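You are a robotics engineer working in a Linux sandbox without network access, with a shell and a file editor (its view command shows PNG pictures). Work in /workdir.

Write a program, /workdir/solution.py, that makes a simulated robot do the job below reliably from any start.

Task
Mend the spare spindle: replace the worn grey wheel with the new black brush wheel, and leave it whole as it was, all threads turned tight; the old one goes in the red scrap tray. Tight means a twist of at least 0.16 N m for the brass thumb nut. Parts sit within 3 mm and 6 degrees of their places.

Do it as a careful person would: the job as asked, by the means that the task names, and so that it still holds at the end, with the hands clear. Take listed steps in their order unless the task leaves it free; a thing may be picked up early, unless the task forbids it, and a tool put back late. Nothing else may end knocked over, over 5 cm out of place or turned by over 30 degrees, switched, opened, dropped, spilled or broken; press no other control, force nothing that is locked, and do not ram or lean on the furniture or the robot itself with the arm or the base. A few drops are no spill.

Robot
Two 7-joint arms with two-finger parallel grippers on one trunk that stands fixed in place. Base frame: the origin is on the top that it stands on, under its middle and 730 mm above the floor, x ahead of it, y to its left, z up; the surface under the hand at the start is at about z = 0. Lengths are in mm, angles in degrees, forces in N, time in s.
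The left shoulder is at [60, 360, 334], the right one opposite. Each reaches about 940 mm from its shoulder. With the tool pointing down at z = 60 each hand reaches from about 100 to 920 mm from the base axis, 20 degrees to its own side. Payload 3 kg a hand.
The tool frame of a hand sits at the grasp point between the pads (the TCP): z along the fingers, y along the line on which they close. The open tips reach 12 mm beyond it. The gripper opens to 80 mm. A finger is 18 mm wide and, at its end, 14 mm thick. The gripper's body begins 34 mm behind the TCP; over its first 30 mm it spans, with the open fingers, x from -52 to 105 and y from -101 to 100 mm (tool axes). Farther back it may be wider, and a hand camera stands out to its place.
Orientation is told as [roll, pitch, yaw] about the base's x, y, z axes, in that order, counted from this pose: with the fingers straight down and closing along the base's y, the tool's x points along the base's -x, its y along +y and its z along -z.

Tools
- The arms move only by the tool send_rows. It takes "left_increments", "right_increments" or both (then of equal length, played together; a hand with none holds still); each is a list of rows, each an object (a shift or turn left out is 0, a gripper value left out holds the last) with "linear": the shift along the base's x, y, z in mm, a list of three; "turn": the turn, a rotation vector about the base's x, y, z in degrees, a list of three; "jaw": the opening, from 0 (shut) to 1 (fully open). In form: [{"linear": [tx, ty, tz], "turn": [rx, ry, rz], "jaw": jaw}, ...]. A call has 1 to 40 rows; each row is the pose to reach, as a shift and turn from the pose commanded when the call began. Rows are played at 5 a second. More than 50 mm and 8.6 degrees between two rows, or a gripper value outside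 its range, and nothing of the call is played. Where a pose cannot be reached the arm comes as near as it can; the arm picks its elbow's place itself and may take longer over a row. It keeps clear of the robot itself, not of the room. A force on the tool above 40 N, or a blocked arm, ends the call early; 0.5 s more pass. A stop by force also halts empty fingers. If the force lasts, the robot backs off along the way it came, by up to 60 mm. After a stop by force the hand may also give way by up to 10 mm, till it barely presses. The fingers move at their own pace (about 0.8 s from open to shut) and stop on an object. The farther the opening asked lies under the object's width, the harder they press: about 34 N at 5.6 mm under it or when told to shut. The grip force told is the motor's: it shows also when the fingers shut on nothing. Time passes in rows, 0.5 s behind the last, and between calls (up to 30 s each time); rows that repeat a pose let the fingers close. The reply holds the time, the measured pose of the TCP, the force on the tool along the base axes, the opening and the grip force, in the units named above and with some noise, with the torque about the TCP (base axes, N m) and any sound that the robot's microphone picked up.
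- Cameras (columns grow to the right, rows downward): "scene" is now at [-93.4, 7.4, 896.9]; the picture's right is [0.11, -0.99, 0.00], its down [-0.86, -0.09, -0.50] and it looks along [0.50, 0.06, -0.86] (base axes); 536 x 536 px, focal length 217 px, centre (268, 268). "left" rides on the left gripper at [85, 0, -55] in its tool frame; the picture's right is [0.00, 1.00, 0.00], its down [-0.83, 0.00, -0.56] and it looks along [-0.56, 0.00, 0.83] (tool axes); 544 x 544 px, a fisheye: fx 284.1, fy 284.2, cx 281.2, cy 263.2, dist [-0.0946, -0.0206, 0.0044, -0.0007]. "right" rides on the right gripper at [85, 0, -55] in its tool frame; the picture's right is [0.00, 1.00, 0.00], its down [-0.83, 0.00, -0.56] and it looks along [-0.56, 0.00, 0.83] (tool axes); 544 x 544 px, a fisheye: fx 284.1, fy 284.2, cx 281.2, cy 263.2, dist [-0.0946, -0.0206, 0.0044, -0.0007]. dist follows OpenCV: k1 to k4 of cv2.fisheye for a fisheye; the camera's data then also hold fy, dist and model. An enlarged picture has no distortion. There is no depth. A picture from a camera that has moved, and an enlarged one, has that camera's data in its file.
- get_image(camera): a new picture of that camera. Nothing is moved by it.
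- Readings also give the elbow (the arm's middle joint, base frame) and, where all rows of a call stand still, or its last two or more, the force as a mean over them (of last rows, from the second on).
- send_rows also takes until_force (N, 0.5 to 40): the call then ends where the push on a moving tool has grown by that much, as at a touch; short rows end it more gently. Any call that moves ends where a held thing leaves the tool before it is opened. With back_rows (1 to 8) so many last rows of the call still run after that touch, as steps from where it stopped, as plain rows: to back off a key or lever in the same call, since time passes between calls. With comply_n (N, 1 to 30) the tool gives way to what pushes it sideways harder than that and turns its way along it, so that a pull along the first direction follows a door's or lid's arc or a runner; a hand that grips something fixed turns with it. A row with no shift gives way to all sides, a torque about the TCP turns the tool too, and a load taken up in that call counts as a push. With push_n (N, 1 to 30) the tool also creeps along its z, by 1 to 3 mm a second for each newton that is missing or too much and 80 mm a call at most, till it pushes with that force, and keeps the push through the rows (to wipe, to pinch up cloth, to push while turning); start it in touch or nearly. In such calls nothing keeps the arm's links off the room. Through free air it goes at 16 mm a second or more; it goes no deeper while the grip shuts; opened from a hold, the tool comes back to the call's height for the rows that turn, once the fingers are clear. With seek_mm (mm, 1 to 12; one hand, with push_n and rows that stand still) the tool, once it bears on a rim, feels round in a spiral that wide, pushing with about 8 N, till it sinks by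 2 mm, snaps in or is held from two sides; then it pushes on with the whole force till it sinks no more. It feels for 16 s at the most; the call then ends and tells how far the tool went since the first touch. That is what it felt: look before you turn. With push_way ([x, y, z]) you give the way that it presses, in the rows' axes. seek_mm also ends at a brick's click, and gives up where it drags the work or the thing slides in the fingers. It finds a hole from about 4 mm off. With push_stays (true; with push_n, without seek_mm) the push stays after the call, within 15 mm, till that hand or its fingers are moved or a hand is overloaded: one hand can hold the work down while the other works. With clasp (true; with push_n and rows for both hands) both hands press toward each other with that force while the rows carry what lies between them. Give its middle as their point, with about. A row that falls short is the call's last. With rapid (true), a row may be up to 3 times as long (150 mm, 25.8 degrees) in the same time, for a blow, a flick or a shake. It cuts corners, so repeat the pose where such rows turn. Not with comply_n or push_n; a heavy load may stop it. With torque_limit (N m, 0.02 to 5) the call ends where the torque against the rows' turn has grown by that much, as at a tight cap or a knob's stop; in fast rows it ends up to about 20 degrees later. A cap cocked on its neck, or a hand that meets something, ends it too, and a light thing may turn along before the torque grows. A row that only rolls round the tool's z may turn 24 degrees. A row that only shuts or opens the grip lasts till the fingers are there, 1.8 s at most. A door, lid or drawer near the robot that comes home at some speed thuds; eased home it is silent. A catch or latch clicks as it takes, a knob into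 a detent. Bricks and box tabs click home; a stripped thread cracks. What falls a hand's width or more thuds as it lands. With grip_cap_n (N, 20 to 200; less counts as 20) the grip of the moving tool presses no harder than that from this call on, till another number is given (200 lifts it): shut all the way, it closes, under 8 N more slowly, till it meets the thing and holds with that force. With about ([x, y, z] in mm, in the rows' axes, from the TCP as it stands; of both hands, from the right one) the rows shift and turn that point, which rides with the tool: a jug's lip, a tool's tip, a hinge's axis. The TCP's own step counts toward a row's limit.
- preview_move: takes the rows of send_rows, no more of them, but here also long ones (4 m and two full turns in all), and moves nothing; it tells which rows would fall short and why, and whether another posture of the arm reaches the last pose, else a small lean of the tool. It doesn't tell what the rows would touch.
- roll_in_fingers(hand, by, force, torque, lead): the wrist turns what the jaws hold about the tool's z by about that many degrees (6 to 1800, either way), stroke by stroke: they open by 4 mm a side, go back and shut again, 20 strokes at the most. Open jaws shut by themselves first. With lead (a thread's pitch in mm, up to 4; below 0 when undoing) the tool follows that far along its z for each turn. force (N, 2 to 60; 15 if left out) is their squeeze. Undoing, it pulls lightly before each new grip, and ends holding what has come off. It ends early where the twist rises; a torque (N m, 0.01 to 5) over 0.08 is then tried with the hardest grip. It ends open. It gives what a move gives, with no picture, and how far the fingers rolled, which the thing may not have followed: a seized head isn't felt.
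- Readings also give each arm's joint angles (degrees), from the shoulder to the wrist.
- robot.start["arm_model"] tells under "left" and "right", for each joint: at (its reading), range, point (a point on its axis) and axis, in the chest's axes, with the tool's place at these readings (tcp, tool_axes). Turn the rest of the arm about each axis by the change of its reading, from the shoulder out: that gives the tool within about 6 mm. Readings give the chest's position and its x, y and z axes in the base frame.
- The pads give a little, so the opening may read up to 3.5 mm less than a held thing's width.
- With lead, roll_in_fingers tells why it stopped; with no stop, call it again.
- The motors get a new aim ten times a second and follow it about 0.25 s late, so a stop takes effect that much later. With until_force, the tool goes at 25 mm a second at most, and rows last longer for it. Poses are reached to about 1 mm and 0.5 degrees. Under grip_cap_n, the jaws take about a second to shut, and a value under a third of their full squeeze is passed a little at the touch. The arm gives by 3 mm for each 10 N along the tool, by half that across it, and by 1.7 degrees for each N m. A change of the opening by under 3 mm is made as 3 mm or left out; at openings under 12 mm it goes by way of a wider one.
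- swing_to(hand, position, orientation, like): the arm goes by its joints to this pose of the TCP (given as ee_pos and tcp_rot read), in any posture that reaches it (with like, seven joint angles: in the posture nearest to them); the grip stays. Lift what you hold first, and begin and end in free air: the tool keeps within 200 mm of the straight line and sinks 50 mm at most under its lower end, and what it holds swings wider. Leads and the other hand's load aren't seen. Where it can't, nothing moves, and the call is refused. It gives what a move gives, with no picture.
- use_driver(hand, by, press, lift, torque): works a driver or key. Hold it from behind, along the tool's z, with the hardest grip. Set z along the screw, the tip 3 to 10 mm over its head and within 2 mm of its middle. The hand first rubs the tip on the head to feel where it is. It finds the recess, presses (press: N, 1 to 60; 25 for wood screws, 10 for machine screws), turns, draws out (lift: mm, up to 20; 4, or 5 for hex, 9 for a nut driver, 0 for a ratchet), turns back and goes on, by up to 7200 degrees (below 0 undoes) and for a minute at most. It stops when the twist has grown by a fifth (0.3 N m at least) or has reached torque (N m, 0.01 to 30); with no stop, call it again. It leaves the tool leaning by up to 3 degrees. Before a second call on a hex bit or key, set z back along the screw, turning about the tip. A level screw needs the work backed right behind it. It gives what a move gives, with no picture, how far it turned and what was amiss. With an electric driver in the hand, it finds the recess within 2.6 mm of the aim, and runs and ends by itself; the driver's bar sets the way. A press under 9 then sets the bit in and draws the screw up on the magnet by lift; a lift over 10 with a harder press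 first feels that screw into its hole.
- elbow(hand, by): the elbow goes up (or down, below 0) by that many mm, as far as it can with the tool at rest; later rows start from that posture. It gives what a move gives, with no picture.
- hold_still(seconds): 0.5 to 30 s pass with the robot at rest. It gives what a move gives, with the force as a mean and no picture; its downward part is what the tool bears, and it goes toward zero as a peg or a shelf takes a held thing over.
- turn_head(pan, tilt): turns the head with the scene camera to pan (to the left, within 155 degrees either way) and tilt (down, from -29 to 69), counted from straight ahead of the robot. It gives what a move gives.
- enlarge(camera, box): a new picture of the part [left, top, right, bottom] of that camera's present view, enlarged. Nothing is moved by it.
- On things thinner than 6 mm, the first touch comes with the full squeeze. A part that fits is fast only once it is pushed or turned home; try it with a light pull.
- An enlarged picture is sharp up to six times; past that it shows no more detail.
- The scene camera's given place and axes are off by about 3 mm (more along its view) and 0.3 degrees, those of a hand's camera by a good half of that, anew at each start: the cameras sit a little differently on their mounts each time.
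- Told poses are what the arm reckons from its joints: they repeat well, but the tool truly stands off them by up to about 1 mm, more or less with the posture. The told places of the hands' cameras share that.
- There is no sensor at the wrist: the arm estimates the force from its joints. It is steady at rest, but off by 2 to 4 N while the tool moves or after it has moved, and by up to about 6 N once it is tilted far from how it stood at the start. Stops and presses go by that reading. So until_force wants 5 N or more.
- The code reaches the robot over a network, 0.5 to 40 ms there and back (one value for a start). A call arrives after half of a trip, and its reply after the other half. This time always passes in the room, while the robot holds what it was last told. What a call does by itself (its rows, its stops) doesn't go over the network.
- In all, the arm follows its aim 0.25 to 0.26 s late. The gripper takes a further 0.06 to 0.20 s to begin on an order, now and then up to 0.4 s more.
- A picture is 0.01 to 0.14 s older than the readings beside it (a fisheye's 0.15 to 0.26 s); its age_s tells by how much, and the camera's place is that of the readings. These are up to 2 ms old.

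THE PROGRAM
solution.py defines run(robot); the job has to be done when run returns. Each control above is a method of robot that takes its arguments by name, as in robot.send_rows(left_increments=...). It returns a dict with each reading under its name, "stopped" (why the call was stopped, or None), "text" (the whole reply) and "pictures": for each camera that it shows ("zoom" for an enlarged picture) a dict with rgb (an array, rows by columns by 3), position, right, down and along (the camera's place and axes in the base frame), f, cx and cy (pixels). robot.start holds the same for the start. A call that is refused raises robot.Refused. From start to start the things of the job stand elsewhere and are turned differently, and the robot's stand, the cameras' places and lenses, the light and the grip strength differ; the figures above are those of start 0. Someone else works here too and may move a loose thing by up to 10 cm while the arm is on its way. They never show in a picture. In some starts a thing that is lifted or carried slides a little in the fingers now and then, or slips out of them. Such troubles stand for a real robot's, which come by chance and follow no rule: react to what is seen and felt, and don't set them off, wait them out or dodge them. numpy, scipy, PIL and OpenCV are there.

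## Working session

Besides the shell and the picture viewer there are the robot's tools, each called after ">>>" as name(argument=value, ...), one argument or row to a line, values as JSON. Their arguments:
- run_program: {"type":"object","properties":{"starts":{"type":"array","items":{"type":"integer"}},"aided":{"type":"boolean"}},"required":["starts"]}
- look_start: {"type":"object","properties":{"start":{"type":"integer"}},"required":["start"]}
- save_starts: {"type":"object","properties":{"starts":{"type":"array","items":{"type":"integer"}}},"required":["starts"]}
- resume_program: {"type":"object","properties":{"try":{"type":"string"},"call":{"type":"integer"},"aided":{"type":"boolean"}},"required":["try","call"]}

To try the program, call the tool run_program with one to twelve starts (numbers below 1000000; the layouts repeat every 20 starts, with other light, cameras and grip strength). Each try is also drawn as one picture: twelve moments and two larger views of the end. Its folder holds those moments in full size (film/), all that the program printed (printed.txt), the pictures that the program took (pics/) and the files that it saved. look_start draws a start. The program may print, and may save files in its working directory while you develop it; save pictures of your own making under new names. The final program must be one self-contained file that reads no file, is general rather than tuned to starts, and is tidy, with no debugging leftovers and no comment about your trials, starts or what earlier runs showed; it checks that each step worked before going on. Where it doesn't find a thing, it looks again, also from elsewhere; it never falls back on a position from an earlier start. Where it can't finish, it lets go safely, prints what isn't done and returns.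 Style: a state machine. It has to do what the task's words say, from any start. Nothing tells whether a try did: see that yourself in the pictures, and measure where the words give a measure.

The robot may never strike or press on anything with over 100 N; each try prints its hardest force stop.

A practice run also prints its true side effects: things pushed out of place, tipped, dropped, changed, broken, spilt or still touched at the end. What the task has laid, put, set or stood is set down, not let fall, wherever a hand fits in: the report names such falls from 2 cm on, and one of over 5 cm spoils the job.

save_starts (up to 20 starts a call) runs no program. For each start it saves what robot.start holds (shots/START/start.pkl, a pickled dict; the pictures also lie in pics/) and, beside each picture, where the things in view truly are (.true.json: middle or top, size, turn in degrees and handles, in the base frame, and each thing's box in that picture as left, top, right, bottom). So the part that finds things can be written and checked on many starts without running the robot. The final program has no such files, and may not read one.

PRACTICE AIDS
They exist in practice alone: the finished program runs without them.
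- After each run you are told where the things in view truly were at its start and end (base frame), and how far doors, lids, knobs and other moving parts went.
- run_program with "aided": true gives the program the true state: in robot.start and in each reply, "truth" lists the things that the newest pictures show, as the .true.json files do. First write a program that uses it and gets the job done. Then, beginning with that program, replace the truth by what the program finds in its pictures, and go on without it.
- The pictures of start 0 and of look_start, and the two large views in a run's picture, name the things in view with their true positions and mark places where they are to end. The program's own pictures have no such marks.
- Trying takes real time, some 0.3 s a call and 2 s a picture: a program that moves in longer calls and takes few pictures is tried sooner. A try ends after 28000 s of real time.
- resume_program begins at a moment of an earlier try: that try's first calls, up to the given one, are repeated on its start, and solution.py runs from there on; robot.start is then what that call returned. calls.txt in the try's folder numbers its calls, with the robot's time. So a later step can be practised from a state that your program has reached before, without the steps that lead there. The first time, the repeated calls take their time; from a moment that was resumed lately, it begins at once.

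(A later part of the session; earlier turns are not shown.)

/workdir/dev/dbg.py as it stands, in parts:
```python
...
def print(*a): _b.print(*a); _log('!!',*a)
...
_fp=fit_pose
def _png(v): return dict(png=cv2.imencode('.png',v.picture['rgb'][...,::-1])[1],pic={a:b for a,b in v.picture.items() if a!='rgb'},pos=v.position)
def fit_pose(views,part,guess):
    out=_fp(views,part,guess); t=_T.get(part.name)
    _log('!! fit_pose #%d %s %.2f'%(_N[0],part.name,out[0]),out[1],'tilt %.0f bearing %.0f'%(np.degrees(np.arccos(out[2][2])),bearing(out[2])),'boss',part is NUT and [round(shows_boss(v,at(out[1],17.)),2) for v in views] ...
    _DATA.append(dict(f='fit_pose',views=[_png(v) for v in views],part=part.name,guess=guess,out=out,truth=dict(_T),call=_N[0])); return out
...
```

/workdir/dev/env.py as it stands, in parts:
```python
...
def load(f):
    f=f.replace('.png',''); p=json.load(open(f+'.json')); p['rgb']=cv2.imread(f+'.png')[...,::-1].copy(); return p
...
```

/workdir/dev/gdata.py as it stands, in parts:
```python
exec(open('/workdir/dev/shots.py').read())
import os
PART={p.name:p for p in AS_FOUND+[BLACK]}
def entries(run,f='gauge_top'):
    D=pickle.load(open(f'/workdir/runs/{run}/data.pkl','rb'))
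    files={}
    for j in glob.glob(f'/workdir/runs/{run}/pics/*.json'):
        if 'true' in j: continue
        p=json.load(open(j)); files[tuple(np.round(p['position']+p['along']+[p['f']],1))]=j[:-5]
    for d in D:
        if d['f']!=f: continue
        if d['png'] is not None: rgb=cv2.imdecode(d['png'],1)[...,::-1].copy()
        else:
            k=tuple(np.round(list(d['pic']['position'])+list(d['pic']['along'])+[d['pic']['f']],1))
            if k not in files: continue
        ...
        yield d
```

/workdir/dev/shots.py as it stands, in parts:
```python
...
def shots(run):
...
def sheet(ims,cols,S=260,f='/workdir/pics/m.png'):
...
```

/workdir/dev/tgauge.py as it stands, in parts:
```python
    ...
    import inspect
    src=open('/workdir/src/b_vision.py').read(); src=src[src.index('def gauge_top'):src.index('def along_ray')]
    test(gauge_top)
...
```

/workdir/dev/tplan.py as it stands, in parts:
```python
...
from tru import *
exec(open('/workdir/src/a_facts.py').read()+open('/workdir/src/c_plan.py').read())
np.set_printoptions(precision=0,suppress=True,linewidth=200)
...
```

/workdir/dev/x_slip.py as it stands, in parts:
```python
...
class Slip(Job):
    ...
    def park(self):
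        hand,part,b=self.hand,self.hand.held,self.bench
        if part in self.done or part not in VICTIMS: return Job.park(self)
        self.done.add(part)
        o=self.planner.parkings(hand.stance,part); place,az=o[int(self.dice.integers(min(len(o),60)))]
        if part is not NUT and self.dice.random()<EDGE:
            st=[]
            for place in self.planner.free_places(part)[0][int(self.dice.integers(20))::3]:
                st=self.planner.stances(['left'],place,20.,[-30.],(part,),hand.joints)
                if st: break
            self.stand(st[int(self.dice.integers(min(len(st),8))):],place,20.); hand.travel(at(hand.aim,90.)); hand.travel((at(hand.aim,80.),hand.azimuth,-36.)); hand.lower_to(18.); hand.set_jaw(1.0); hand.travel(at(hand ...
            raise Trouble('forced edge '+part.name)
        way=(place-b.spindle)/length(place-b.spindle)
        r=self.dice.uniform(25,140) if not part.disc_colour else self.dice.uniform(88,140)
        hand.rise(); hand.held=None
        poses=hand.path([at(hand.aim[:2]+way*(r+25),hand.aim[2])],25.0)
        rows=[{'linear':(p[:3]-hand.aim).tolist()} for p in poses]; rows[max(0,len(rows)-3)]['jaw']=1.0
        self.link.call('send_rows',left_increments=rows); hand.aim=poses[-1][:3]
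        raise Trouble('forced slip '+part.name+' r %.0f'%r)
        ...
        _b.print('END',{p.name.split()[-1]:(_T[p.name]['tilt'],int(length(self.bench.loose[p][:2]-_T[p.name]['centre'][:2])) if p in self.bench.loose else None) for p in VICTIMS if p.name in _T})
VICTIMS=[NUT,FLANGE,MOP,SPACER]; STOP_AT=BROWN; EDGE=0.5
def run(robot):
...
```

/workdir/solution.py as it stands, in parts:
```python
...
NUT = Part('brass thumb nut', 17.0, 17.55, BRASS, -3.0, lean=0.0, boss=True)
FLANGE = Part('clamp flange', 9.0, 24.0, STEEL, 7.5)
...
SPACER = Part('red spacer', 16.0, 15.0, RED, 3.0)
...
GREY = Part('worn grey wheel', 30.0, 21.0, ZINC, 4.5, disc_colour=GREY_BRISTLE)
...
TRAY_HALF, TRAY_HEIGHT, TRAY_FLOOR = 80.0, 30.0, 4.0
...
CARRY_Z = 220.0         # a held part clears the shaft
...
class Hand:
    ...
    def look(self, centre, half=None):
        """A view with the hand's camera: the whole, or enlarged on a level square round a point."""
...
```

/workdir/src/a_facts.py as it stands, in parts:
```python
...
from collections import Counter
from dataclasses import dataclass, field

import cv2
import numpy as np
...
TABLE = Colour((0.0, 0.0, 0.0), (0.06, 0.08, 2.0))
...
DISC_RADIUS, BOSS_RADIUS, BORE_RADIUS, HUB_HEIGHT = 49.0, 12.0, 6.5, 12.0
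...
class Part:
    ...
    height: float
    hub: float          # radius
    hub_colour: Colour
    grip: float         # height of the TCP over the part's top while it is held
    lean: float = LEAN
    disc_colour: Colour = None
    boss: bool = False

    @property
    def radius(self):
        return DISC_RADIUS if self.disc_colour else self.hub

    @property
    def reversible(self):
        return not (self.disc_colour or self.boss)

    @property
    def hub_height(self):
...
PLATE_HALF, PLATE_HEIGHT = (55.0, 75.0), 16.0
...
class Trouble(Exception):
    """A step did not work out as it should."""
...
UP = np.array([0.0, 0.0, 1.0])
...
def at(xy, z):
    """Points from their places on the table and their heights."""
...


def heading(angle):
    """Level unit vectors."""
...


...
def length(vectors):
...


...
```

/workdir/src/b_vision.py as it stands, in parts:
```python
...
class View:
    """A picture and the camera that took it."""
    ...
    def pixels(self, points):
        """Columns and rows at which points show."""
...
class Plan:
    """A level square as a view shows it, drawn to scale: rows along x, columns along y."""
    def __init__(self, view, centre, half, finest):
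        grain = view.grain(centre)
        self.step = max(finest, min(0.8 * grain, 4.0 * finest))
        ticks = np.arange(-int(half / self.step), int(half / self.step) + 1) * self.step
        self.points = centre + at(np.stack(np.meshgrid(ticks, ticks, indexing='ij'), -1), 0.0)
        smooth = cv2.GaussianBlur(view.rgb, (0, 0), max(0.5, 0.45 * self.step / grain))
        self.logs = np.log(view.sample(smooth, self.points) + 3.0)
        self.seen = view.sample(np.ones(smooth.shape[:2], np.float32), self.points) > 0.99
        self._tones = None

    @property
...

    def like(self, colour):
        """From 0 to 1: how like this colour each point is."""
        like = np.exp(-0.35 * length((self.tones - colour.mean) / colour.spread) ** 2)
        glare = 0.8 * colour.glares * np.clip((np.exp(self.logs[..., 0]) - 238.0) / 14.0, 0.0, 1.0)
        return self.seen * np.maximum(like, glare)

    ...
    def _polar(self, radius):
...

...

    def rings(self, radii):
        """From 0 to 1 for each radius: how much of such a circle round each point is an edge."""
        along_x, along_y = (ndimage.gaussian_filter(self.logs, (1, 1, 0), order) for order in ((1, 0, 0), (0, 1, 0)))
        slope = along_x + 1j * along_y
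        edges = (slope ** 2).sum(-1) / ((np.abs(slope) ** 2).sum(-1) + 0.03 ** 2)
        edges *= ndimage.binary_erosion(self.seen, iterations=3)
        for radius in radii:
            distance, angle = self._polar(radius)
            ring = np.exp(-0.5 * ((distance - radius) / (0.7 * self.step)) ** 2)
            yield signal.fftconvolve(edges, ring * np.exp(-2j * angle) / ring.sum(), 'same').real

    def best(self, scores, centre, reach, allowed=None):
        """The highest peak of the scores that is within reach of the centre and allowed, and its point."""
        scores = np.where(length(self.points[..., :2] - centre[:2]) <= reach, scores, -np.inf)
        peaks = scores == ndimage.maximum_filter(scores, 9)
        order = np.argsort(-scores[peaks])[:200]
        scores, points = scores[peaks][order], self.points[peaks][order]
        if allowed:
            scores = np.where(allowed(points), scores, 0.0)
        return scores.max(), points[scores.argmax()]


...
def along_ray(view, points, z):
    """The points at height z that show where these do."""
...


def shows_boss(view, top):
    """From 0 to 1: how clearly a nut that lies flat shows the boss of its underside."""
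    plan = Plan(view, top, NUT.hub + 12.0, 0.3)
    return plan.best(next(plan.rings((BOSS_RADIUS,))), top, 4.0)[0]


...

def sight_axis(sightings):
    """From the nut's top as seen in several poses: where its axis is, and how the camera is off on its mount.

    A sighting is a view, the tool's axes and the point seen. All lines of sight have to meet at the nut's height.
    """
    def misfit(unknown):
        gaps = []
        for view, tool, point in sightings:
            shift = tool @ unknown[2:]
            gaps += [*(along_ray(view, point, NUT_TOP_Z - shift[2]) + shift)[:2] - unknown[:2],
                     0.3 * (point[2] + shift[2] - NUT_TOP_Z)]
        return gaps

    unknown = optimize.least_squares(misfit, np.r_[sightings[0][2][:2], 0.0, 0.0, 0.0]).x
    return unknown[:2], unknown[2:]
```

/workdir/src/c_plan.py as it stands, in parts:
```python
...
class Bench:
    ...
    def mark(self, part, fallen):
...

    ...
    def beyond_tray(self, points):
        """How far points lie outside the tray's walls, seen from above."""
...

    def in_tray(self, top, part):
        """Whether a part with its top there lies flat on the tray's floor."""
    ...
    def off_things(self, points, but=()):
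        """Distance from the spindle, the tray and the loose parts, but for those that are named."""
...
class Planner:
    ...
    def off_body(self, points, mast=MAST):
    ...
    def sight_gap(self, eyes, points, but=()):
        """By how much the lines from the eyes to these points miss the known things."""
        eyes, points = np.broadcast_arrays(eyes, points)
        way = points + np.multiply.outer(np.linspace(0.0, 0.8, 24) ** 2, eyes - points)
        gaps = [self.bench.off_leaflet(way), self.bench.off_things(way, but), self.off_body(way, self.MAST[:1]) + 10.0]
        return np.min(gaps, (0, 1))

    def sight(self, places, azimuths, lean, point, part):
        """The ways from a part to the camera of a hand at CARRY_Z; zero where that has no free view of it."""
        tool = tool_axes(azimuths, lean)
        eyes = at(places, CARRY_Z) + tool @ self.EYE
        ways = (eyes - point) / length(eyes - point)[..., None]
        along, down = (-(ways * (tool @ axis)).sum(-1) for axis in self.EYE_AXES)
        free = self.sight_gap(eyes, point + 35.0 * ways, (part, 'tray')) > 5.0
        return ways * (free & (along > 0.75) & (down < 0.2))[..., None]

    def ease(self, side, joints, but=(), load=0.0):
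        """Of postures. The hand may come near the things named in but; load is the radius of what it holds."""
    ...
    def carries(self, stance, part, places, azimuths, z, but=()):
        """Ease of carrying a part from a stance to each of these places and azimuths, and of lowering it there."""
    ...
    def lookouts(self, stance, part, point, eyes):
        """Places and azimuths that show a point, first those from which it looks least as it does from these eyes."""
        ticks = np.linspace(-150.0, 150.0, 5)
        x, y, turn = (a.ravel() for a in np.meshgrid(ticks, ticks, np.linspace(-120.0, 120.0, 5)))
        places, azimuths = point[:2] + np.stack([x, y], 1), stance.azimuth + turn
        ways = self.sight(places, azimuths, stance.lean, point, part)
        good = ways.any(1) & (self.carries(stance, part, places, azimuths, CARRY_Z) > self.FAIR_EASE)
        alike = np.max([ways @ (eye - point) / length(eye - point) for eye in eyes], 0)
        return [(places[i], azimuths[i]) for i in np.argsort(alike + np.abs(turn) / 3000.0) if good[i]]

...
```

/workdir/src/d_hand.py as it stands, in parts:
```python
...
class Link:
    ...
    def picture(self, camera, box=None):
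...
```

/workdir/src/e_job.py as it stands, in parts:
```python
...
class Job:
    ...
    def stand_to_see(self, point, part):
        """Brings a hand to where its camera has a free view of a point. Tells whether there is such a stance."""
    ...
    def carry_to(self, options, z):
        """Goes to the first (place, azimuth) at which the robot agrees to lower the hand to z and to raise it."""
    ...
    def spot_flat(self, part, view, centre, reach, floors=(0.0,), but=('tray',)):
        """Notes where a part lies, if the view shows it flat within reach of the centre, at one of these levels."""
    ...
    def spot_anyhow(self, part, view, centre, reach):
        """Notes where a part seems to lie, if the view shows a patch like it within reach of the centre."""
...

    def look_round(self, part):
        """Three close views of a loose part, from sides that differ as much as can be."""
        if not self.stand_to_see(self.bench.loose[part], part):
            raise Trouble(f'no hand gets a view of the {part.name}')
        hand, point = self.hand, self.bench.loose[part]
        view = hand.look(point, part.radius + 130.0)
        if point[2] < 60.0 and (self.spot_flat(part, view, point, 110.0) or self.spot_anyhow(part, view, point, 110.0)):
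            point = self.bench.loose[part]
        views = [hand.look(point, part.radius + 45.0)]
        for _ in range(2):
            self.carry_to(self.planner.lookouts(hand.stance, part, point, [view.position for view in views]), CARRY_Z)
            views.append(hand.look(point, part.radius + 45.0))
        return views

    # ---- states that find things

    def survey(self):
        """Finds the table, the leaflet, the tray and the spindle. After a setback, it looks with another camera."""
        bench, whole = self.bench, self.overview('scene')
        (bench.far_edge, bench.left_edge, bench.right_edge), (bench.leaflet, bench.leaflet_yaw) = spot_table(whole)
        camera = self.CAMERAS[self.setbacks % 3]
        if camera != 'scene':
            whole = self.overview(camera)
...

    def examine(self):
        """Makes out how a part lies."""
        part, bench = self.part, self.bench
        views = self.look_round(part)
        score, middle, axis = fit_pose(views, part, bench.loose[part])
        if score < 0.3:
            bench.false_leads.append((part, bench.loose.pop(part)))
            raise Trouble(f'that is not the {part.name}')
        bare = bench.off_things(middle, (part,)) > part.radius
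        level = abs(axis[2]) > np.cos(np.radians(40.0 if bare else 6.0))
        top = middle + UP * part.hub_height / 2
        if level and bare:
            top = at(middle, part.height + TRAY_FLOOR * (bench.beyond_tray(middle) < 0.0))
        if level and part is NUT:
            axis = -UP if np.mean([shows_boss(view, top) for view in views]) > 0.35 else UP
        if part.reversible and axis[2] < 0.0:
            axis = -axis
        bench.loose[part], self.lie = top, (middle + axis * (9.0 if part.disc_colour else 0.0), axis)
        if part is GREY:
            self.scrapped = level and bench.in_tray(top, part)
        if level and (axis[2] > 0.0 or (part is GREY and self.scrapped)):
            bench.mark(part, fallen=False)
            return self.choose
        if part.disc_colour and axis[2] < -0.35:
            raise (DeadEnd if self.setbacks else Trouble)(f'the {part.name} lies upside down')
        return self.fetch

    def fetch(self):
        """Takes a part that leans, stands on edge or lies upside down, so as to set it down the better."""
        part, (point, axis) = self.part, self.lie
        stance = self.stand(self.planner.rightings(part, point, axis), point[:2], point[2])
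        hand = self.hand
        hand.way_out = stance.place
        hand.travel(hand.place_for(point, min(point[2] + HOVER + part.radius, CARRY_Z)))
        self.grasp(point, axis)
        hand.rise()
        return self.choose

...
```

```bash
cd /workdir && grep -v '^  #' runs/019_start41/log.txt | sed -n 10,75p | cut -c1-190; grep -v '^  #' runs/019_start42/log.txt | grep '^!!\|^==' | cut -c1-190 | head -40
cat > dev/fits.py <<'EOF'
exec(open('/workdir/dev/gdata.py').read())
def fits(run):
    for d in pickle.load(open(f'/workdir/runs/{run}/data.pkl','rb')):
        if d['f']!='fit_pose': continue
        d['V']=[View({**v['pic'],'rgb':cv2.imdecode(v['png'],1)[...,::-1].copy()},v['pos']-np.array(v['pic']['position'])) for v in d['views']]
        d['P']=PART[d['part']]; d['run']=run; d['t']=d['truth'].get(d['part']); yield d
def draw(v,part,middle,axis):
    im=v.picture['rgb'].copy(); e=np.cross(axis,[1,0.1,0.05]); e/=length(e); f=np.cross(axis,e); a=np.radians(np.arange(0,360,10.))[:,None]
    top=middle+axis*part.hub_height/2
    for r,_,*ds in part.bodies:
        for dd in ds: cv2.polylines(im,[v.pixels(top-dd*axis+r*(np.cos(a)*e+np.sin(a)*f)).astype(np.int32)],True,(255,0,255),1)
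    return im
EOF
cat > /tmp/v.py <<'EOF'
exec(open('/workdir/dev/fits.py').read())
ims=[]
for run in ('019_start41','019_start42'):
    for d in list(fits(run))[:5]:
        ims+=[(draw(v,d['P'],*d['out'][1:]),'%s %.2f'%(d['part'][-6:],d['out'][0])) for v in d['V']]
sheet(ims,6,210)
EOF
python3 /tmp/v.py
```

```text
    gauge_top #34 brass thumb nut 0.91 [285.1   5.4 172.4] err [ 0.1  0.4 -0.6] tilt 0 0.0s
== lay_out black brush wheel t=40 call 34
== undo_nut brass thumb nut t=40 call 34
    gauge_top #42 brass thumb nut 0.94 [285.1   5.7 172.5] err [ 0.1  0.7 -0.5] tilt 0 0.1s
== lift_off brass thumb nut t=125 call 79
!! park: forced slip brass thumb nut r 65
== recover brass thumb nut t=128 call 82
!! TRUTH brass thumb nut [392.0, 100.0, 9.0] tilt 0 [0.0, 17.0] hand [354.   63.4 220.3]
== search brass thumb nut t=129 call 84
    spot_part #87 brass thumb nut 0.77 [392.2 101.7  17. ] err [0.2 1.7 0. ] tilt 0 0.0s
    spot_part #87 brass thumb nut 0.77 [385.8  96.8  33. ] err [-6.2 -3.2 16. ] tilt 0 0.0s
== examine brass thumb nut t=133 call 87
    spot_part #94 brass thumb nut 0.97 [391.5 100.3  17. ] err [-0.5  0.3  0. ] tilt 0 0.1s
!! fit_pose #104 brass thumb nut 0.76 [391.5 100.2  12.6] tilt 177 bearing -139 boss [np.float64(0.06), np.float64(0.36), np.float64(0.36)] true ([392.0, 100.0, 9.0], 0)
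== take_off clamp flange t=147 call 104
== lift_off clamp flange t=157 call 112
!! park: forced edge clamp flange
== recover clamp flange t=179 call 125
!! TRUTH clamp flange [356.0, -123.0, 24.0] tilt 90 [-10.0, 58.0] hand [ 360.6 -131.7  220.2]
== search clamp flange t=180 call 127
    spot_part #130 clamp flange 0.47 [ 356.5 -116.7    9. ] err [  0.5   6.3 -49. ] tilt 90 0.1s
    spot_part #130 clamp flange 0.53 [ 357.5 -124.2   25. ] err [  1.5  -1.2 -33. ] tilt 90 0.1s
== examine clamp flange t=184 call 130
    spot_part #137 clamp flange 0.41 [ 361.7 -122.8    9. ] err [  5.7   0.2 -49. ] tilt 90 0.2s
    spot_patch #137 clamp flange 0.88 [ 358.7 -124.2   12. ] err [  2.7  -1.2 -46. ] tilt 90 0.2s
!! fit_pose #147 clamp flange -0.34 [ 354.5 -120.2   13.1] tilt 78 bearing -164 boss False true ([356.0, -123.0, 24.0], 90)
!! examine: that is not the clamp flange
== recover clamp flange t=202 call 147
!! TRUTH clamp flange [356.0, -123.0, 24.0] tilt 90 [-10.0, 58.0] hand [434.8  25.6 220.1]
== search clamp flange t=204 call 149
    spot_part #152 clamp flange 0.11 [433.4 -83.4   9. ] err [ 77.4  39.6 -49. ] tilt 90 0.2s
    spot_part #152 clamp flange 0.30 [322.1  60.1  25. ] err [-33.9 183.1 -33. ] tilt 90 0.2s
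    spot_patch #152 clamp flange 0.30 [570.4  76.2  12. ] err [214.4 199.2 -46. ] tilt 90 0.2s
    spot_part #159 clamp flange 0.29 [ 334.3 -135.4    9. ] err [-21.7 -12.4 -49. ] tilt 90 0.4s
    spot_part #159 clamp flange 0.32 [242.3  54.9  25. ] err [-113.7  177.9  -33. ] tilt 90 0.3s
    spot_patch #159 clamp flange 0.24 [ 376.8 -136.    12. ] err [ 20.8 -13.  -46. ] tilt 90 1.2s
    spot_part #160 clamp flange 0.11 [209.   23.4   9. ] err [-147.   146.4  -49. ] tilt 90 0.4s
    spot_part #160 clamp flange 0.29 [242.3  54.   25. ] err [-113.7  177.   -33. ] tilt 90 0.3s
    spot_patch #160 clamp flange 0.83 [ 10.8 274.4  12. ] err [-345.2  397.4  -46. ] tilt 90 1.2s
== examine clamp flange t=213 call 160
    spot_part #165 clamp flange 0.15 [-58.1 315.1   9. ] err [-414.1  438.1  -49. ] tilt 90 0.0s
    spot_patch #165 clamp flange 0.62 [ 18.5 272.9  12. ] err [-337.5  395.9  -46. ] tilt 90 0.1s
!! fit_pose #175 clamp flange 0.75 [ 62.4 232.2 150.8] tilt 59 bearing -80 boss False true ([356.0, -123.0, 24.0], 90)
== fetch clamp flange t=228 call 175
!! fetch: no stance reaches the place
== recover clamp flange t=228 call 175
!! TRUTH clamp flange [356.0, -123.0, 24.0] tilt 90 [-10.0, 58.0] hand [170.3 121.6 219.7]
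== examine clamp flange t=232 call 177
!! examine: no stance reaches the place
== recover clamp flange t=251 call 191
!! TRUTH clamp flange [356.0, -123.0, 24.0] tilt 90 [-10.0, 58.0] hand [134.3 175.2 340.5]
== examine clamp flange t=252 call 193
!! examine: no stance reaches the place
== recover clamp flange t=262 call 203
!! TRUTH clamp flange [356.0, -123.0, 24.0] tilt 90 [-10.0, 58.0] hand [133.7 175.  339.7]
== examine clamp flange t=263 call 205
!! examine: no stance reaches the place
== recover clamp flange t=278 call 217
!! TRUTH clamp flange [356.0, -123.0, 24.0] tilt 90 [-10.0, 58.0] hand [134.1 175.1 340.1]
== examine clamp flange t=279 call 219
!! examine: no stance reaches the place
== recover clamp flange t=290 call 229
!! TRUTH clamp flange [356.0, -123.0, 24.0] tilt 90 [-10.0, 58.0] hand [133.6 174.6 339.6]
== examine clamp flange t=291 call 231
!! examine: no stance reaches the place
== recover clamp flange t=306 call 243
== survey None t=0 call 0
== sight_shaft None t=6 call 8
== lay_out black brush wheel t=39 call 34
== undo_nut brass thumb nut t=39 call 34
== lift_off brass thumb nut t=120 call 77
!! park: forced slip brass thumb nut r 81
== recover brass thumb nut t=123 call 80
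!! TRUTH brass thumb nut [409.0, 128.0, 9.0] tilt 0 [0.0, 17.0] hand [300.3  38.  219.8]
== search brass thumb nut t=124 call 82
== examine brass thumb nut t=128 call 85
!! fit_pose #102 brass thumb nut 0.78 [409.5 127.5  12.2] tilt 172 bearing -141 boss [np.float64(0.19), np.float64(0.4), np.float64(0.08)] true ([409.0, 128.0, 9.0], 0)
== take_off clamp flange t=144 call 102
== lift_off clamp flange t=153 call 110
!! park: forced slip clamp flange r 80
== recover clamp flange t=158 call 113
!! TRUTH clamp flange [284.0, 105.0, 5.0] tilt 0 [0.0, 9.0] hand [290.7  45.2 220.4]
== search clamp flange t=159 call 115
== examine clamp flange t=163 call 118
!! fit_pose #135 clamp flange 0.66 [284.7 105.3   8.5] tilt 14 bearing 102 boss False true ([284.0, 105.0, 5.0], 0)
== take_off calico mop t=178 call 135
== lift_off calico mop t=187 call 143
!! park: forced edge calico mop
== recover calico mop t=207 call 156
!! TRUTH calico mop [550.0, 337.0, 47.0] tilt 90 [-13.0, 107.0] hand [535.1 351.5 220.5]
== search calico mop t=208 call 158
== examine calico mop t=211 call 161
!! fit_pose #180 calico mop 0.50 [552.5 346.9  44.5] tilt 87 bearing 81 boss False true ([550.0, 337.0, 47.0], 90)
== fetch calico mop t=235 call 180
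!! fetch: no stance reaches the place
== recover calico mop t=235 call 180
!! TRUTH calico mop [550.0, 337.0, 47.0] tilt 90 [-13.0, 107.0] hand [392.4 191.7 220.3]
== examine calico mop t=237 call 182
!! fit_pose #200 calico mop 0.48 [552.1 345.8  47.8] tilt 92 bearing 84 boss False true ([550.0, 337.0, 47.0], 90)
== fetch calico mop t=259 call 200
!! fetch: no stance reaches the place
== recover calico mop t=259 call 200
!! TRUTH calico mop [550.0, 337.0, 47.0] tilt 90 [-13.0, 107.0] hand [393.3 481.7 220.3]
== examine calico mop t=261 call 202
!! fit_pose #219 calico mop 0.48 [552.5 346.8  47.8] tilt 88 bearing 81 boss False true ([550.0, 337.0, 47.0], 90)
== fetch calico mop t=274 call 219
```

View /workdir/pics/m.png

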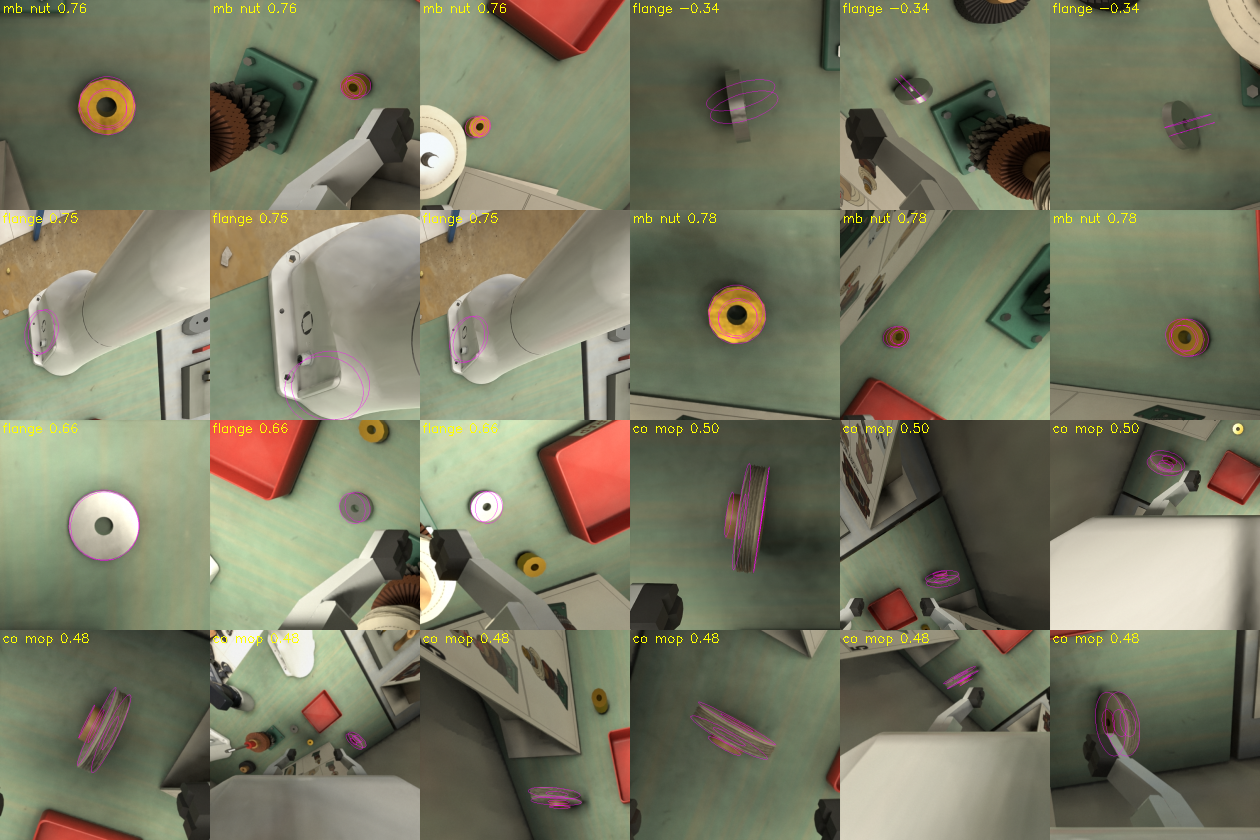

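```bash
cd /workdir && python3 - <<'EOF'
p='/workdir/src/b_vision.py'; s=open(p).read()
a=s.index("    def rings(self, radii):"); b=s.index("    def best(self")
s=s[:a]+'''    @cached_property
    def edges(self):
        """Complex numbers: how clear an edge is at each point, and twice the angle of the slope across it."""
        along_x, along_y = (ndimage.gaussian_filter(self.logs, (1, 1, 0), order) for order in ((1, 0, 0), (0, 1, 0)))
        slope = along_x + 1j * along_y
        edges = (slope ** 2).sum(-1) / ((np.abs(slope) ** 2).sum(-1) + 0.03 ** 2)
        return (edges * ndimage.binary_erosion(self.seen, iterations=3)).astype(np.complex64)

    def rings(self, radii):
        """From 0 to 1 for each radius: how much of such a circle round each point is an edge."""
        for radius in radii:
            distance, angle = self._polar(radius)
            ring = np.exp(-0.5 * ((distance - radius) / (0.7 * self.step)) ** 2)
            yield signal.fftconvolve(self.edges, ring * np.exp(-2j * angle) / ring.sum(), 'same').real

    def support(self, strokes, shifts):
        """For each shift of these strokes (pairs of points): how many mm of them follow edges, less those that miss."""
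        way = (strokes[:, 1] - strokes[:, 0]) @ [1.0, 1j, 0.0] + 1e-6
        cells = ((strokes.mean(1) - self.points[0, 0])[:, None, :2] + shifts) / self.step
        edges = cv2.remap(self.edges[..., None].view(np.float32), cells[..., ::-1].astype(np.float32), None,
                          cv2.INTER_LINEAR).view(np.complex64)[..., 0]
        return -(way.conj() ** 2 / abs(way) @ edges).real - 0.25 * abs(way).sum()

'''+s[b:]
a=s.index("    @property\n    def tones(self):"); b=s.index("    def like(self, colour):")
s=s[:a]+'''    @cached_property
    def tones(self):
        """Colours against the table's, which takes out the light and the camera's cast."""
        red, green, blue = np.moveaxis(cv2.GaussianBlur(self.logs, (0, 0), 0.8), -1, 0)
        tones = np.stack([red - green, blue - green, green], -1)
        hues = tones[self.seen & (green > 3.3)][:, :2]
        if len(hues) < 100:
            raise Trouble('the place is out of view')
        table = np.median(hues[hues[:, 0] <= np.quantile(hues[:, 0], 0.25)], 0)
        for _ in range(4):
            near = length((hues - table) / TABLE.spread[:2]) < 1.0
            table = hues[near].mean(0) if near.any() else table
        tones[..., :2] -= table
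        weight = self.seen * np.exp(-0.5 * length(tones[..., :2] / TABLE.spread[:2]) ** 4) + 1e-6
        reach = int(110.0 / self.step) | 1
        tones[..., 2] -= cv2.blur(weight * green, (reach, reach)) / cv2.blur(weight, (reach, reach))
        return tones

'''+s[b:]
s=s.replace("        self._tones = None\n","")
a=s.index("def shows_boss("); b=s.index("def sight_axis(")
s=s[:a]+'''def showing_rims(part, top, turn, eye):
    """The rims of a part with its top there, turned so, as far as they show from an eye: short strokes."""
    circles = {(radius, depth) for radius, _, *depths in part.bodies for depth in depths}
    circles |= {(BORE_RADIUS, 0.0), (BORE_RADIUS, part.height)}
    ring = heading(np.arange(0.0, 360.0, 10.0)[:, None] + [-5.0, 5.0])
    strokes = np.vstack([radius * ring - depth * UP for radius, depth in circles])
    rays = strokes[:, :1] + np.geomspace(1.0, 70.0, 9)[:, None] * ((eye - top) @ turn) / length(eye - top)
    aside, depth = length(rays[..., :2]), -rays[..., 2]
    hidden = np.any([(aside < radius) & (depth > upper) & (depth < lower) for radius, _, upper, lower in part.bodies],
                    (0, 2))
    return top + strokes[~hidden] @ turn.T


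def fit_pose(views, part, guess, floors):
    """How a part lies near the guess on one of these levels, by its rims in several views: score, top and axis.

    A pose is the place of the part's middle and a level rotation vector.
    """
    coarse, fine = ([Plan(view, guess, part.radius + 50.0, part.radius / cells) for view in views]
                    for cells in (16.0, 45.0))

    def placed(pose):
        turn = Rotation.from_rotvec([*pose[3:], 0.0], degrees=True).as_matrix()
        return pose[:3] + turn[:, 2] * part.height / 2, turn

    def support(pose, plans, shifts=np.zeros((1, 2))):
        return sum(plan.support(along_ray(view, showing_rims(part, *placed(pose), view.position), guess[2]), shifts)
                   for view, plan in zip(views, plans))

    def refine(pose, plans):
        corners = pose + plans[0].step * np.vstack([np.zeros(5), np.diag([1.0, 1.0, 2.0, *[90.0 / part.radius] * 2])])
        return optimize.minimize(lambda trial: -support(trial, plans)[0], pose, method='Nelder-Mead',
                                 options={'initial_simplex': corners, 'maxfev': 150})

    ticks = np.arange(-24.0, 24.0, 1.3 * coarse[0].step)
    shifts, found = np.array(list(itertools.product(ticks, ticks))), []
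    for tilt, floor in itertools.product(np.arange(0.0, 91.0 if part.reversible else 181.0, 22.5), floors):
        sine, cosine = np.sin(np.radians(tilt)), np.cos(np.radians(tilt))
        z = floor + max(radius * sine + (depth - part.height / 2) * cosine
                        for radius, _, *depths in part.bodies for depth in depths)
        for way in np.linspace(0.0, 360.0, int(24 * sine) + 1, endpoint=False):
            pose = np.r_[guess[:2], z, tilt * heading(way)[:2]]
            scores = support(pose, coarse, shifts)
            found.append((scores.max(), pose + np.r_[shifts[scores.argmax()], 0.0, 0.0, 0.0]))
    starts = [pose for _, pose in sorted(found, key=lambda entry: -entry[0])[:8]]
    best = min((refine(refine(pose, coarse).x, fine) for pose in starts), key=lambda fit: fit.fun)
    top, turn = placed(best.x)
    return -best.fun / len(views) / (2.0 * np.pi * part.radius), top, turn[:, 2]


'''+s[b:]
open(p,'w').write(s)
p='/workdir/src/a_facts.py'; s=open(p).read()
s=s.replace("from dataclasses import dataclass, field\n","from dataclasses import dataclass, field\nfrom functools import cached_property\n")
open(p,'w').write(s)
EOF
sed -i 's/    top=middle+axis\*part.hub_height\/2/    top=middle/' dev/fits.py
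cat > dev/tfit.py <<'EOF'
exec(open('/workdir/dev/fits.py').read())
cases=[]
for a in sys.argv[2:]:
    for run in sorted(glob.glob(f'/workdir/runs/{a}_start*')):
        run=run.split('/')[-1]
        if a=='016':
            S=[s for s in shots(run) if s['kind']=='hand' and s['half']==60]
            for n in dict.fromkeys(s['part'] for s in S):
                V=[s for s in S if s['part']==n]
                if len(V)==2: cases.append((run,PART[n],[s['view'] for s in V],V[0]['centre']+[6.,-5.,0],V[0]['truth'][n]))
        else:
            last=None
            for d in fits(run):
                k=(d['part'],d['t'] and tuple(d['t']['centre']))
                if k!=last or length(d['guess'][:2]-d['t']['centre'][:2])>40: cases.append((run,d['P'],d['V'],d['guess'],d['t']))
                last=k
k=int(sys.argv[1]); out=[]
for run,P,V,g,t in cases[k::2]:
    t0=time.time(); sc,top,ax=fit_pose(V,P,at(g,P.radius/2),(0.0,PLATE_HEIGHT)); tilt=np.degrees(np.arccos(ax[2])); tt=t['tilt']
    if P.reversible: tilt,tt=min(tilt,180-tilt),min(tt,180-tt)
    e=top-ax*P.height/2-t['centre']; bad=abs(tilt-tt)>8 or length(e)>5
    print(P.name[-6:],run[-3:],'%.2f tilt %.0f/%.0f'%(sc,tilt,tt),e.round(1),'%.0fs'%(time.time()-t0),'BAD'*int(bad))
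    if bad: out+=[(draw(v,P,top,ax),'%s %s %.2f'%(run[-2:],P.name[-6:],sc)) for v in V[:2]]
pickle.dump(out,open(f'/tmp/bad{k}.pkl','wb'))
EOF
cat > dev/tfit.sh <<'EOF'
cd /workdir; export OMP_NUM_THREADS=1 OPENBLAS_NUM_THREADS=1; (python3 dev/tfit.py 0 $@ > /tmp/p0.txt & python3 dev/tfit.py 1 $@ > /tmp/p1.txt; wait); cat /tmp/p0.txt /tmp/p1.txt | sort -k1,1 -k3,3n
python3 -c "
exec(open('/workdir/dev/shots.py').read())
ims=sum((pickle.load(open(f'/tmp/bad{k}.pkl','rb')) for k in(0,1)),[])
if ims: sheet(ims[:48],8,170)"
EOF
time bash dev/tfit.sh 019 016
```

```text
 wheel t29 1.07 tilt 163/169 [-1.9 -2.   4.4] 2s BAD
 wheel t22 1.22 tilt 176/180 [-0.3  0.7  4.6] 2s 
 wheel t24 1.24 tilt 178/180 [-1.2 -0.   4.3] 2s 
 wheel t26 1.35 tilt 20/22 [-1.5 -1.   0.8] 2s 
 wheel t36 1.35 tilt 23/25 [ 0.5 -0.   2.4] 2s 
 wheel t33 1.36 tilt 26/28 [-0.1  0.1  4. ] 2s 
 wheel t21 1.54 tilt 20/18 [-2.2 -0.5  6. ] 2s BAD
 wheel t25 1.57 tilt 2/0 [0.5 0.3 3.5] 2s 
co mop t21 1.52 tilt 9/11 [-2.4  0.4  2.7] 2s 
co mop t22 1.55 tilt 11/10 [-0.8 -0.8  2.5] 2s 
co mop t24 1.40 tilt 8/177 [0.2 0.9 7.6] 2s BAD
co mop t25 1.29 tilt 1/180 [  1.6 -16.2  32.2] 2s BAD
co mop t26 1.23 tilt 1/180 [-0.1 -1.2  8.4] 2s BAD
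co mop t29 1.26 tilt 43/42 [-0.3 -0.9 -0. ] 2s 
co mop t33 1.22 tilt 19/20 [-0.4  0.4  0.6] 2s 
co mop t35 1.58 tilt 3/180 [1.  1.  8.9] 2s BAD
co mop t36 1.42 tilt 16/16 [ 1.2 -0.4  1.5] 2s 
co mop t42 0.83 tilt 87/90 [ 0.4  1.3 -2.8] 3s 
flange t26 0.10 tilt 87/0 [ 2.5 18.  32. ] 1s BAD
flange t29 0.40 tilt 86/0 [  6.6 -28.8  23.3] 1s BAD
flange t41 0.58 tilt 69/90 [-331.8  377.1   20. ] 2s BAD
flange t28 0.67 tilt 11/0 [ 1.3  0.1 -0.7] 1s BAD
flange t33 0.70 tilt 19/21 [12.2  7.5 20.7] 1s BAD
flange t41 0.76 tilt 90/90 [0.7 0.1 0.5] 2s 
flange t42 1.19 tilt 2/0 [ 0.3 -0.2 -0.2] 2s 
flange t22 1.22 tilt 7/0 [-0.2 -0.3  0.3] 1s 
flange t36 1.26 tilt 3/0 [-0.1 -0.   0.7] 1s 
flange t35 1.30 tilt 6/0 [0.8 0.8 1.8] 1s 
flange t21 1.31 tilt 9/0 [-1.9  0.9  2.8] 1s BAD
flange t25 1.31 tilt 3/0 [ 1.2 -0.2  2.5] 1s 
flange t24 1.32 tilt 12/21 [-0.1  1.3 -1.6] 1s BAD
mb nut t21 0.22 tilt 175/180 [-12.6 -13.9  10.2] 3s BAD
mb nut t22 1.64 tilt 176/180 [-1.  -1.9 -0.9] 3s 
mb nut t24 1.73 tilt 177/180 [0.4 0.7 0.4] 3s 
mb nut t26 1.68 tilt 175/180 [-0.6 -1.   1.2] 3s 
mb nut t28 0.81 tilt 91/60 [ 21.9 -19.5  33.2] 3s BAD
mb nut t29 1.65 tilt 179/180 [ 0.5 -1.7  0.7] 3s 
mb nut t33 1.69 tilt 179/180 [-0.1  0.2 -1.4] 3s 
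mb nut t35 0.67 tilt 15/11 [-0.3  0.5 -0.4] 3s 
mb nut t36 0.36 tilt 86/0 [-17.8 -14.4  14.7] 3s BAD
mb nut t41 1.29 tilt 2/0 [-0.6 -0.   1. ] 4s 
mb nut t42 1.27 tilt 3/0 [ 0.2 -0.9  0.2] 4s 
spacer t29 0.29 tilt 87/42 [ 30.  -25.8 -39.5] 2s BAD
spacer t26 0.56 tilt 86/90 [-10.2  -5.6  17.5] 2s BAD
spacer t22 1.32 tilt 7/0 [ 0.5 -1.1 -0.2] 2s 
spacer t33 1.33 tilt 4/0 [ 1.  -0.5 -0.4] 2s 
spacer t21 1.36 tilt 6/0 [-3.   0.8  3. ] 2s 
spacer t25 1.38 tilt 1/0 [0.8 0.4 0.7] 2s 
spacer t24 1.39 tilt 1/0 [-0.2  1.1 -0. ] 2s 
spacer t36 1.40 tilt 15/16 [ 0.5 -1.1 -0.7] 2s 
real	0m54.826s
user	1m45.077s
sys	0m1.775s
```

View /workdir/pics/m.png

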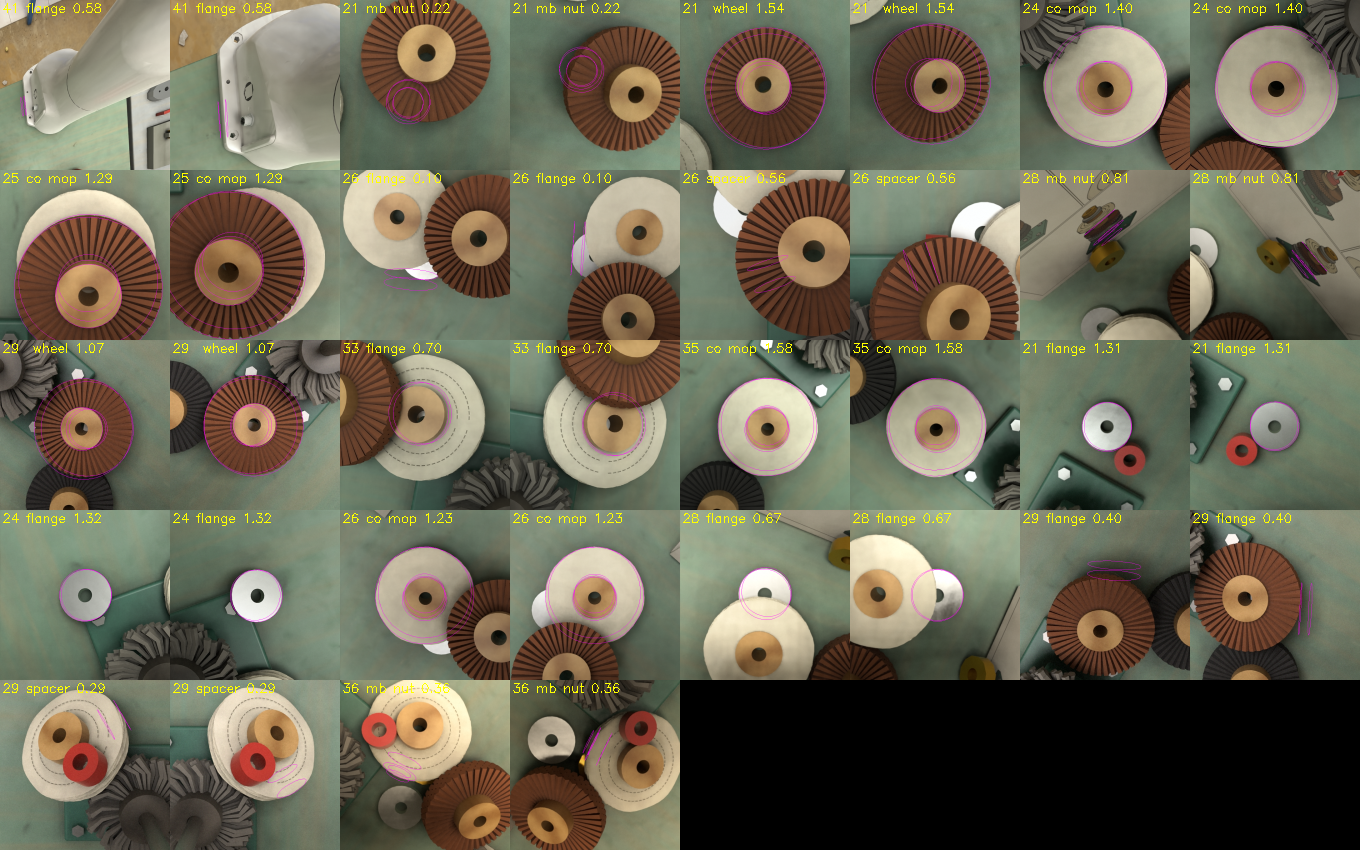

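```bash
cd /workdir && python3 - <<'EOF'
p='/workdir/src/b_vision.py'; s=open(p).read()
s=s.replace("ticks = np.arange(-24.0, 24.0, 1.3 * coarse[0].step)","ticks = np.linspace(-0.75, 0.75, 21) * part.radius")
s=s.replace("Plan(view, guess, part.radius + 50.0,","Plan(view, guess, 2.0 * part.radius + 20.0,")
open(p,'w').write(s)
p='/workdir/src/c_plan.py'; s=open(p).read()
s=s.replace("self.off_body(way, self.MAST[:1]) + 10.0]","self.off_body(way, self.MAST[:1])]")
s=s.replace("(along > 0.75)","(along > 0.88)").replace("ticks = np.linspace(-150.0, 150.0, 5)","ticks = np.linspace(-120.0, 120.0, 7)").replace("np.linspace(-120.0, 120.0, 5)))","np.linspace(-135.0, 135.0, 7)))")
s=s.replace('''        good = ways.any(1) & (self.carries(stance, part, places, azimuths, CARRY_Z) > self.FAIR_EASE)
        alike = np.max([ways @ (eye - point) / length(eye - point) for eye in eyes], 0)
        return [(places[i], azimuths[i]) for i in np.argsort(alike + np.abs(turn) / 3000.0) if good[i]]''','''        ease = self.carries(stance, part, places, azimuths, CARRY_Z)
        alike = np.max([ways @ (eye - point) / length(eye - point) for eye in eyes], 0)
        order = np.argsort(alike + np.abs(turn) / 3000.0)
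        return [(places[i], azimuths[i]) for i in order if ways[i].any() and ease[i] > self.FAIR_EASE]''')
open(p,'w').write(s)
p='/workdir/src/e_job.py'; s=open(p).read()
a=s.index("    def look_round(self, part):"); b=s.index("    # ---- states that find things")
s=s[:a]+'''    def look_round(self, part):
        """Looks closely at a loose part from three sides: how well it fits what is seen, its top, and its axis."""
        bench, point = self.bench, self.bench.loose[part]
        floor = point[2] - part.height if point[2] > 60.0 else 0.0
        if not self.stand_to_see(point, part):
            raise Trouble(f'no hand gets a view of the {part.name}')
        if not floor:
            shot = self.hand.look(point, part.radius + 130.0), point, 110.0
            self.spot_anyhow(part, *shot) or self.spot_flat(part, *shot)
        point = at(bench.loose[part], floor + part.radius / 2)
        views = [self.hand.look(point, part.radius + 40.0)]
        for _ in range(2):
            eyes = [view.position for view in views]
            self.carry_to(self.planner.lookouts(self.hand.stance, part, point, eyes), CARRY_Z)
            views.append(self.hand.look(point, part.radius + 40.0))
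        return fit_pose(views, part, point, (floor, floor + PLATE_HEIGHT))

'''+s[b:]
a=s.index("    def examine(self):"); b=s.index("    def fetch(self):")
s=s[:a]+'''    def examine(self):
        """Makes out how a part lies. Unless something is under it, a part that is not steep lies flat."""
        part, bench = self.part, self.bench
        try:
            score, top, axis = self.look_round(part)
            if score < 0.55:
                raise Trouble(f'that is not the {part.name}')
        except Trouble:
            bench.false_leads.append((part, bench.loose.pop(part)))
            raise
        if part.reversible and axis[2] < 0.0:
            top, axis = top - part.height * axis, -axis
        bare = bench.off_things(top, (part,)) > part.radius and top[2] < 60.0
        level = abs(axis[2]) > np.cos(np.radians(35.0 if bare else 7.0))
        if level and bare and axis[2] > 0.0:
            top = at(top, part.height + TRAY_FLOOR * (bench.beyond_tray(top) < 0.0))
        bench.loose[part] = top
        self.lie = top - axis * (-3.0 if part.disc_colour else part.hub_height / 2), axis
        if part is GREY:
            self.scrapped = level and bench.in_tray(top, part)
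        if level and (axis[2] > 0.0 or (part is GREY and self.scrapped)):
            bench.mark(part, fallen=False)
            return self.choose
        if part.disc_colour and axis[2] < -0.35:
            raise (DeadEnd if self.setbacks else Trouble)(f'the {part.name} lies upside down')
        return self.fetch

'''+s[b:]
open(p,'w').write(s)
p='/workdir/dev/dbg.py'; s=open(p).read()
s=s.replace("def fit_pose(views,part,guess):\n    out=_fp(views,part,guess)","def fit_pose(views,part,guess,floors):\n    out=_fp(views,part,guess,floors)")
s=s.replace(",'boss',part is NUT and [round(shows_boss(v,at(out[1],17.)),2) for v in views]","").replace("out[0]),out[1],'tilt %.0f bearing","out[0]),out[1]-out[2]*part.height/2,'tilt %.0f bearing")
open(p,'w').write(s)
p='/workdir/dev/x_slip.py'; s=open(p).read()
s=s.replace("if part is not NUT and self.dice","if part in (FLANGE,SPACER) and self.dice").replace("EDGE=0.5","EDGE=0.6")
open(p,'w').write(s)
EOF
dev/build.sh dbg; cat dev/x_slip.py >> solution.py
```

```text
1820 solution.py
```

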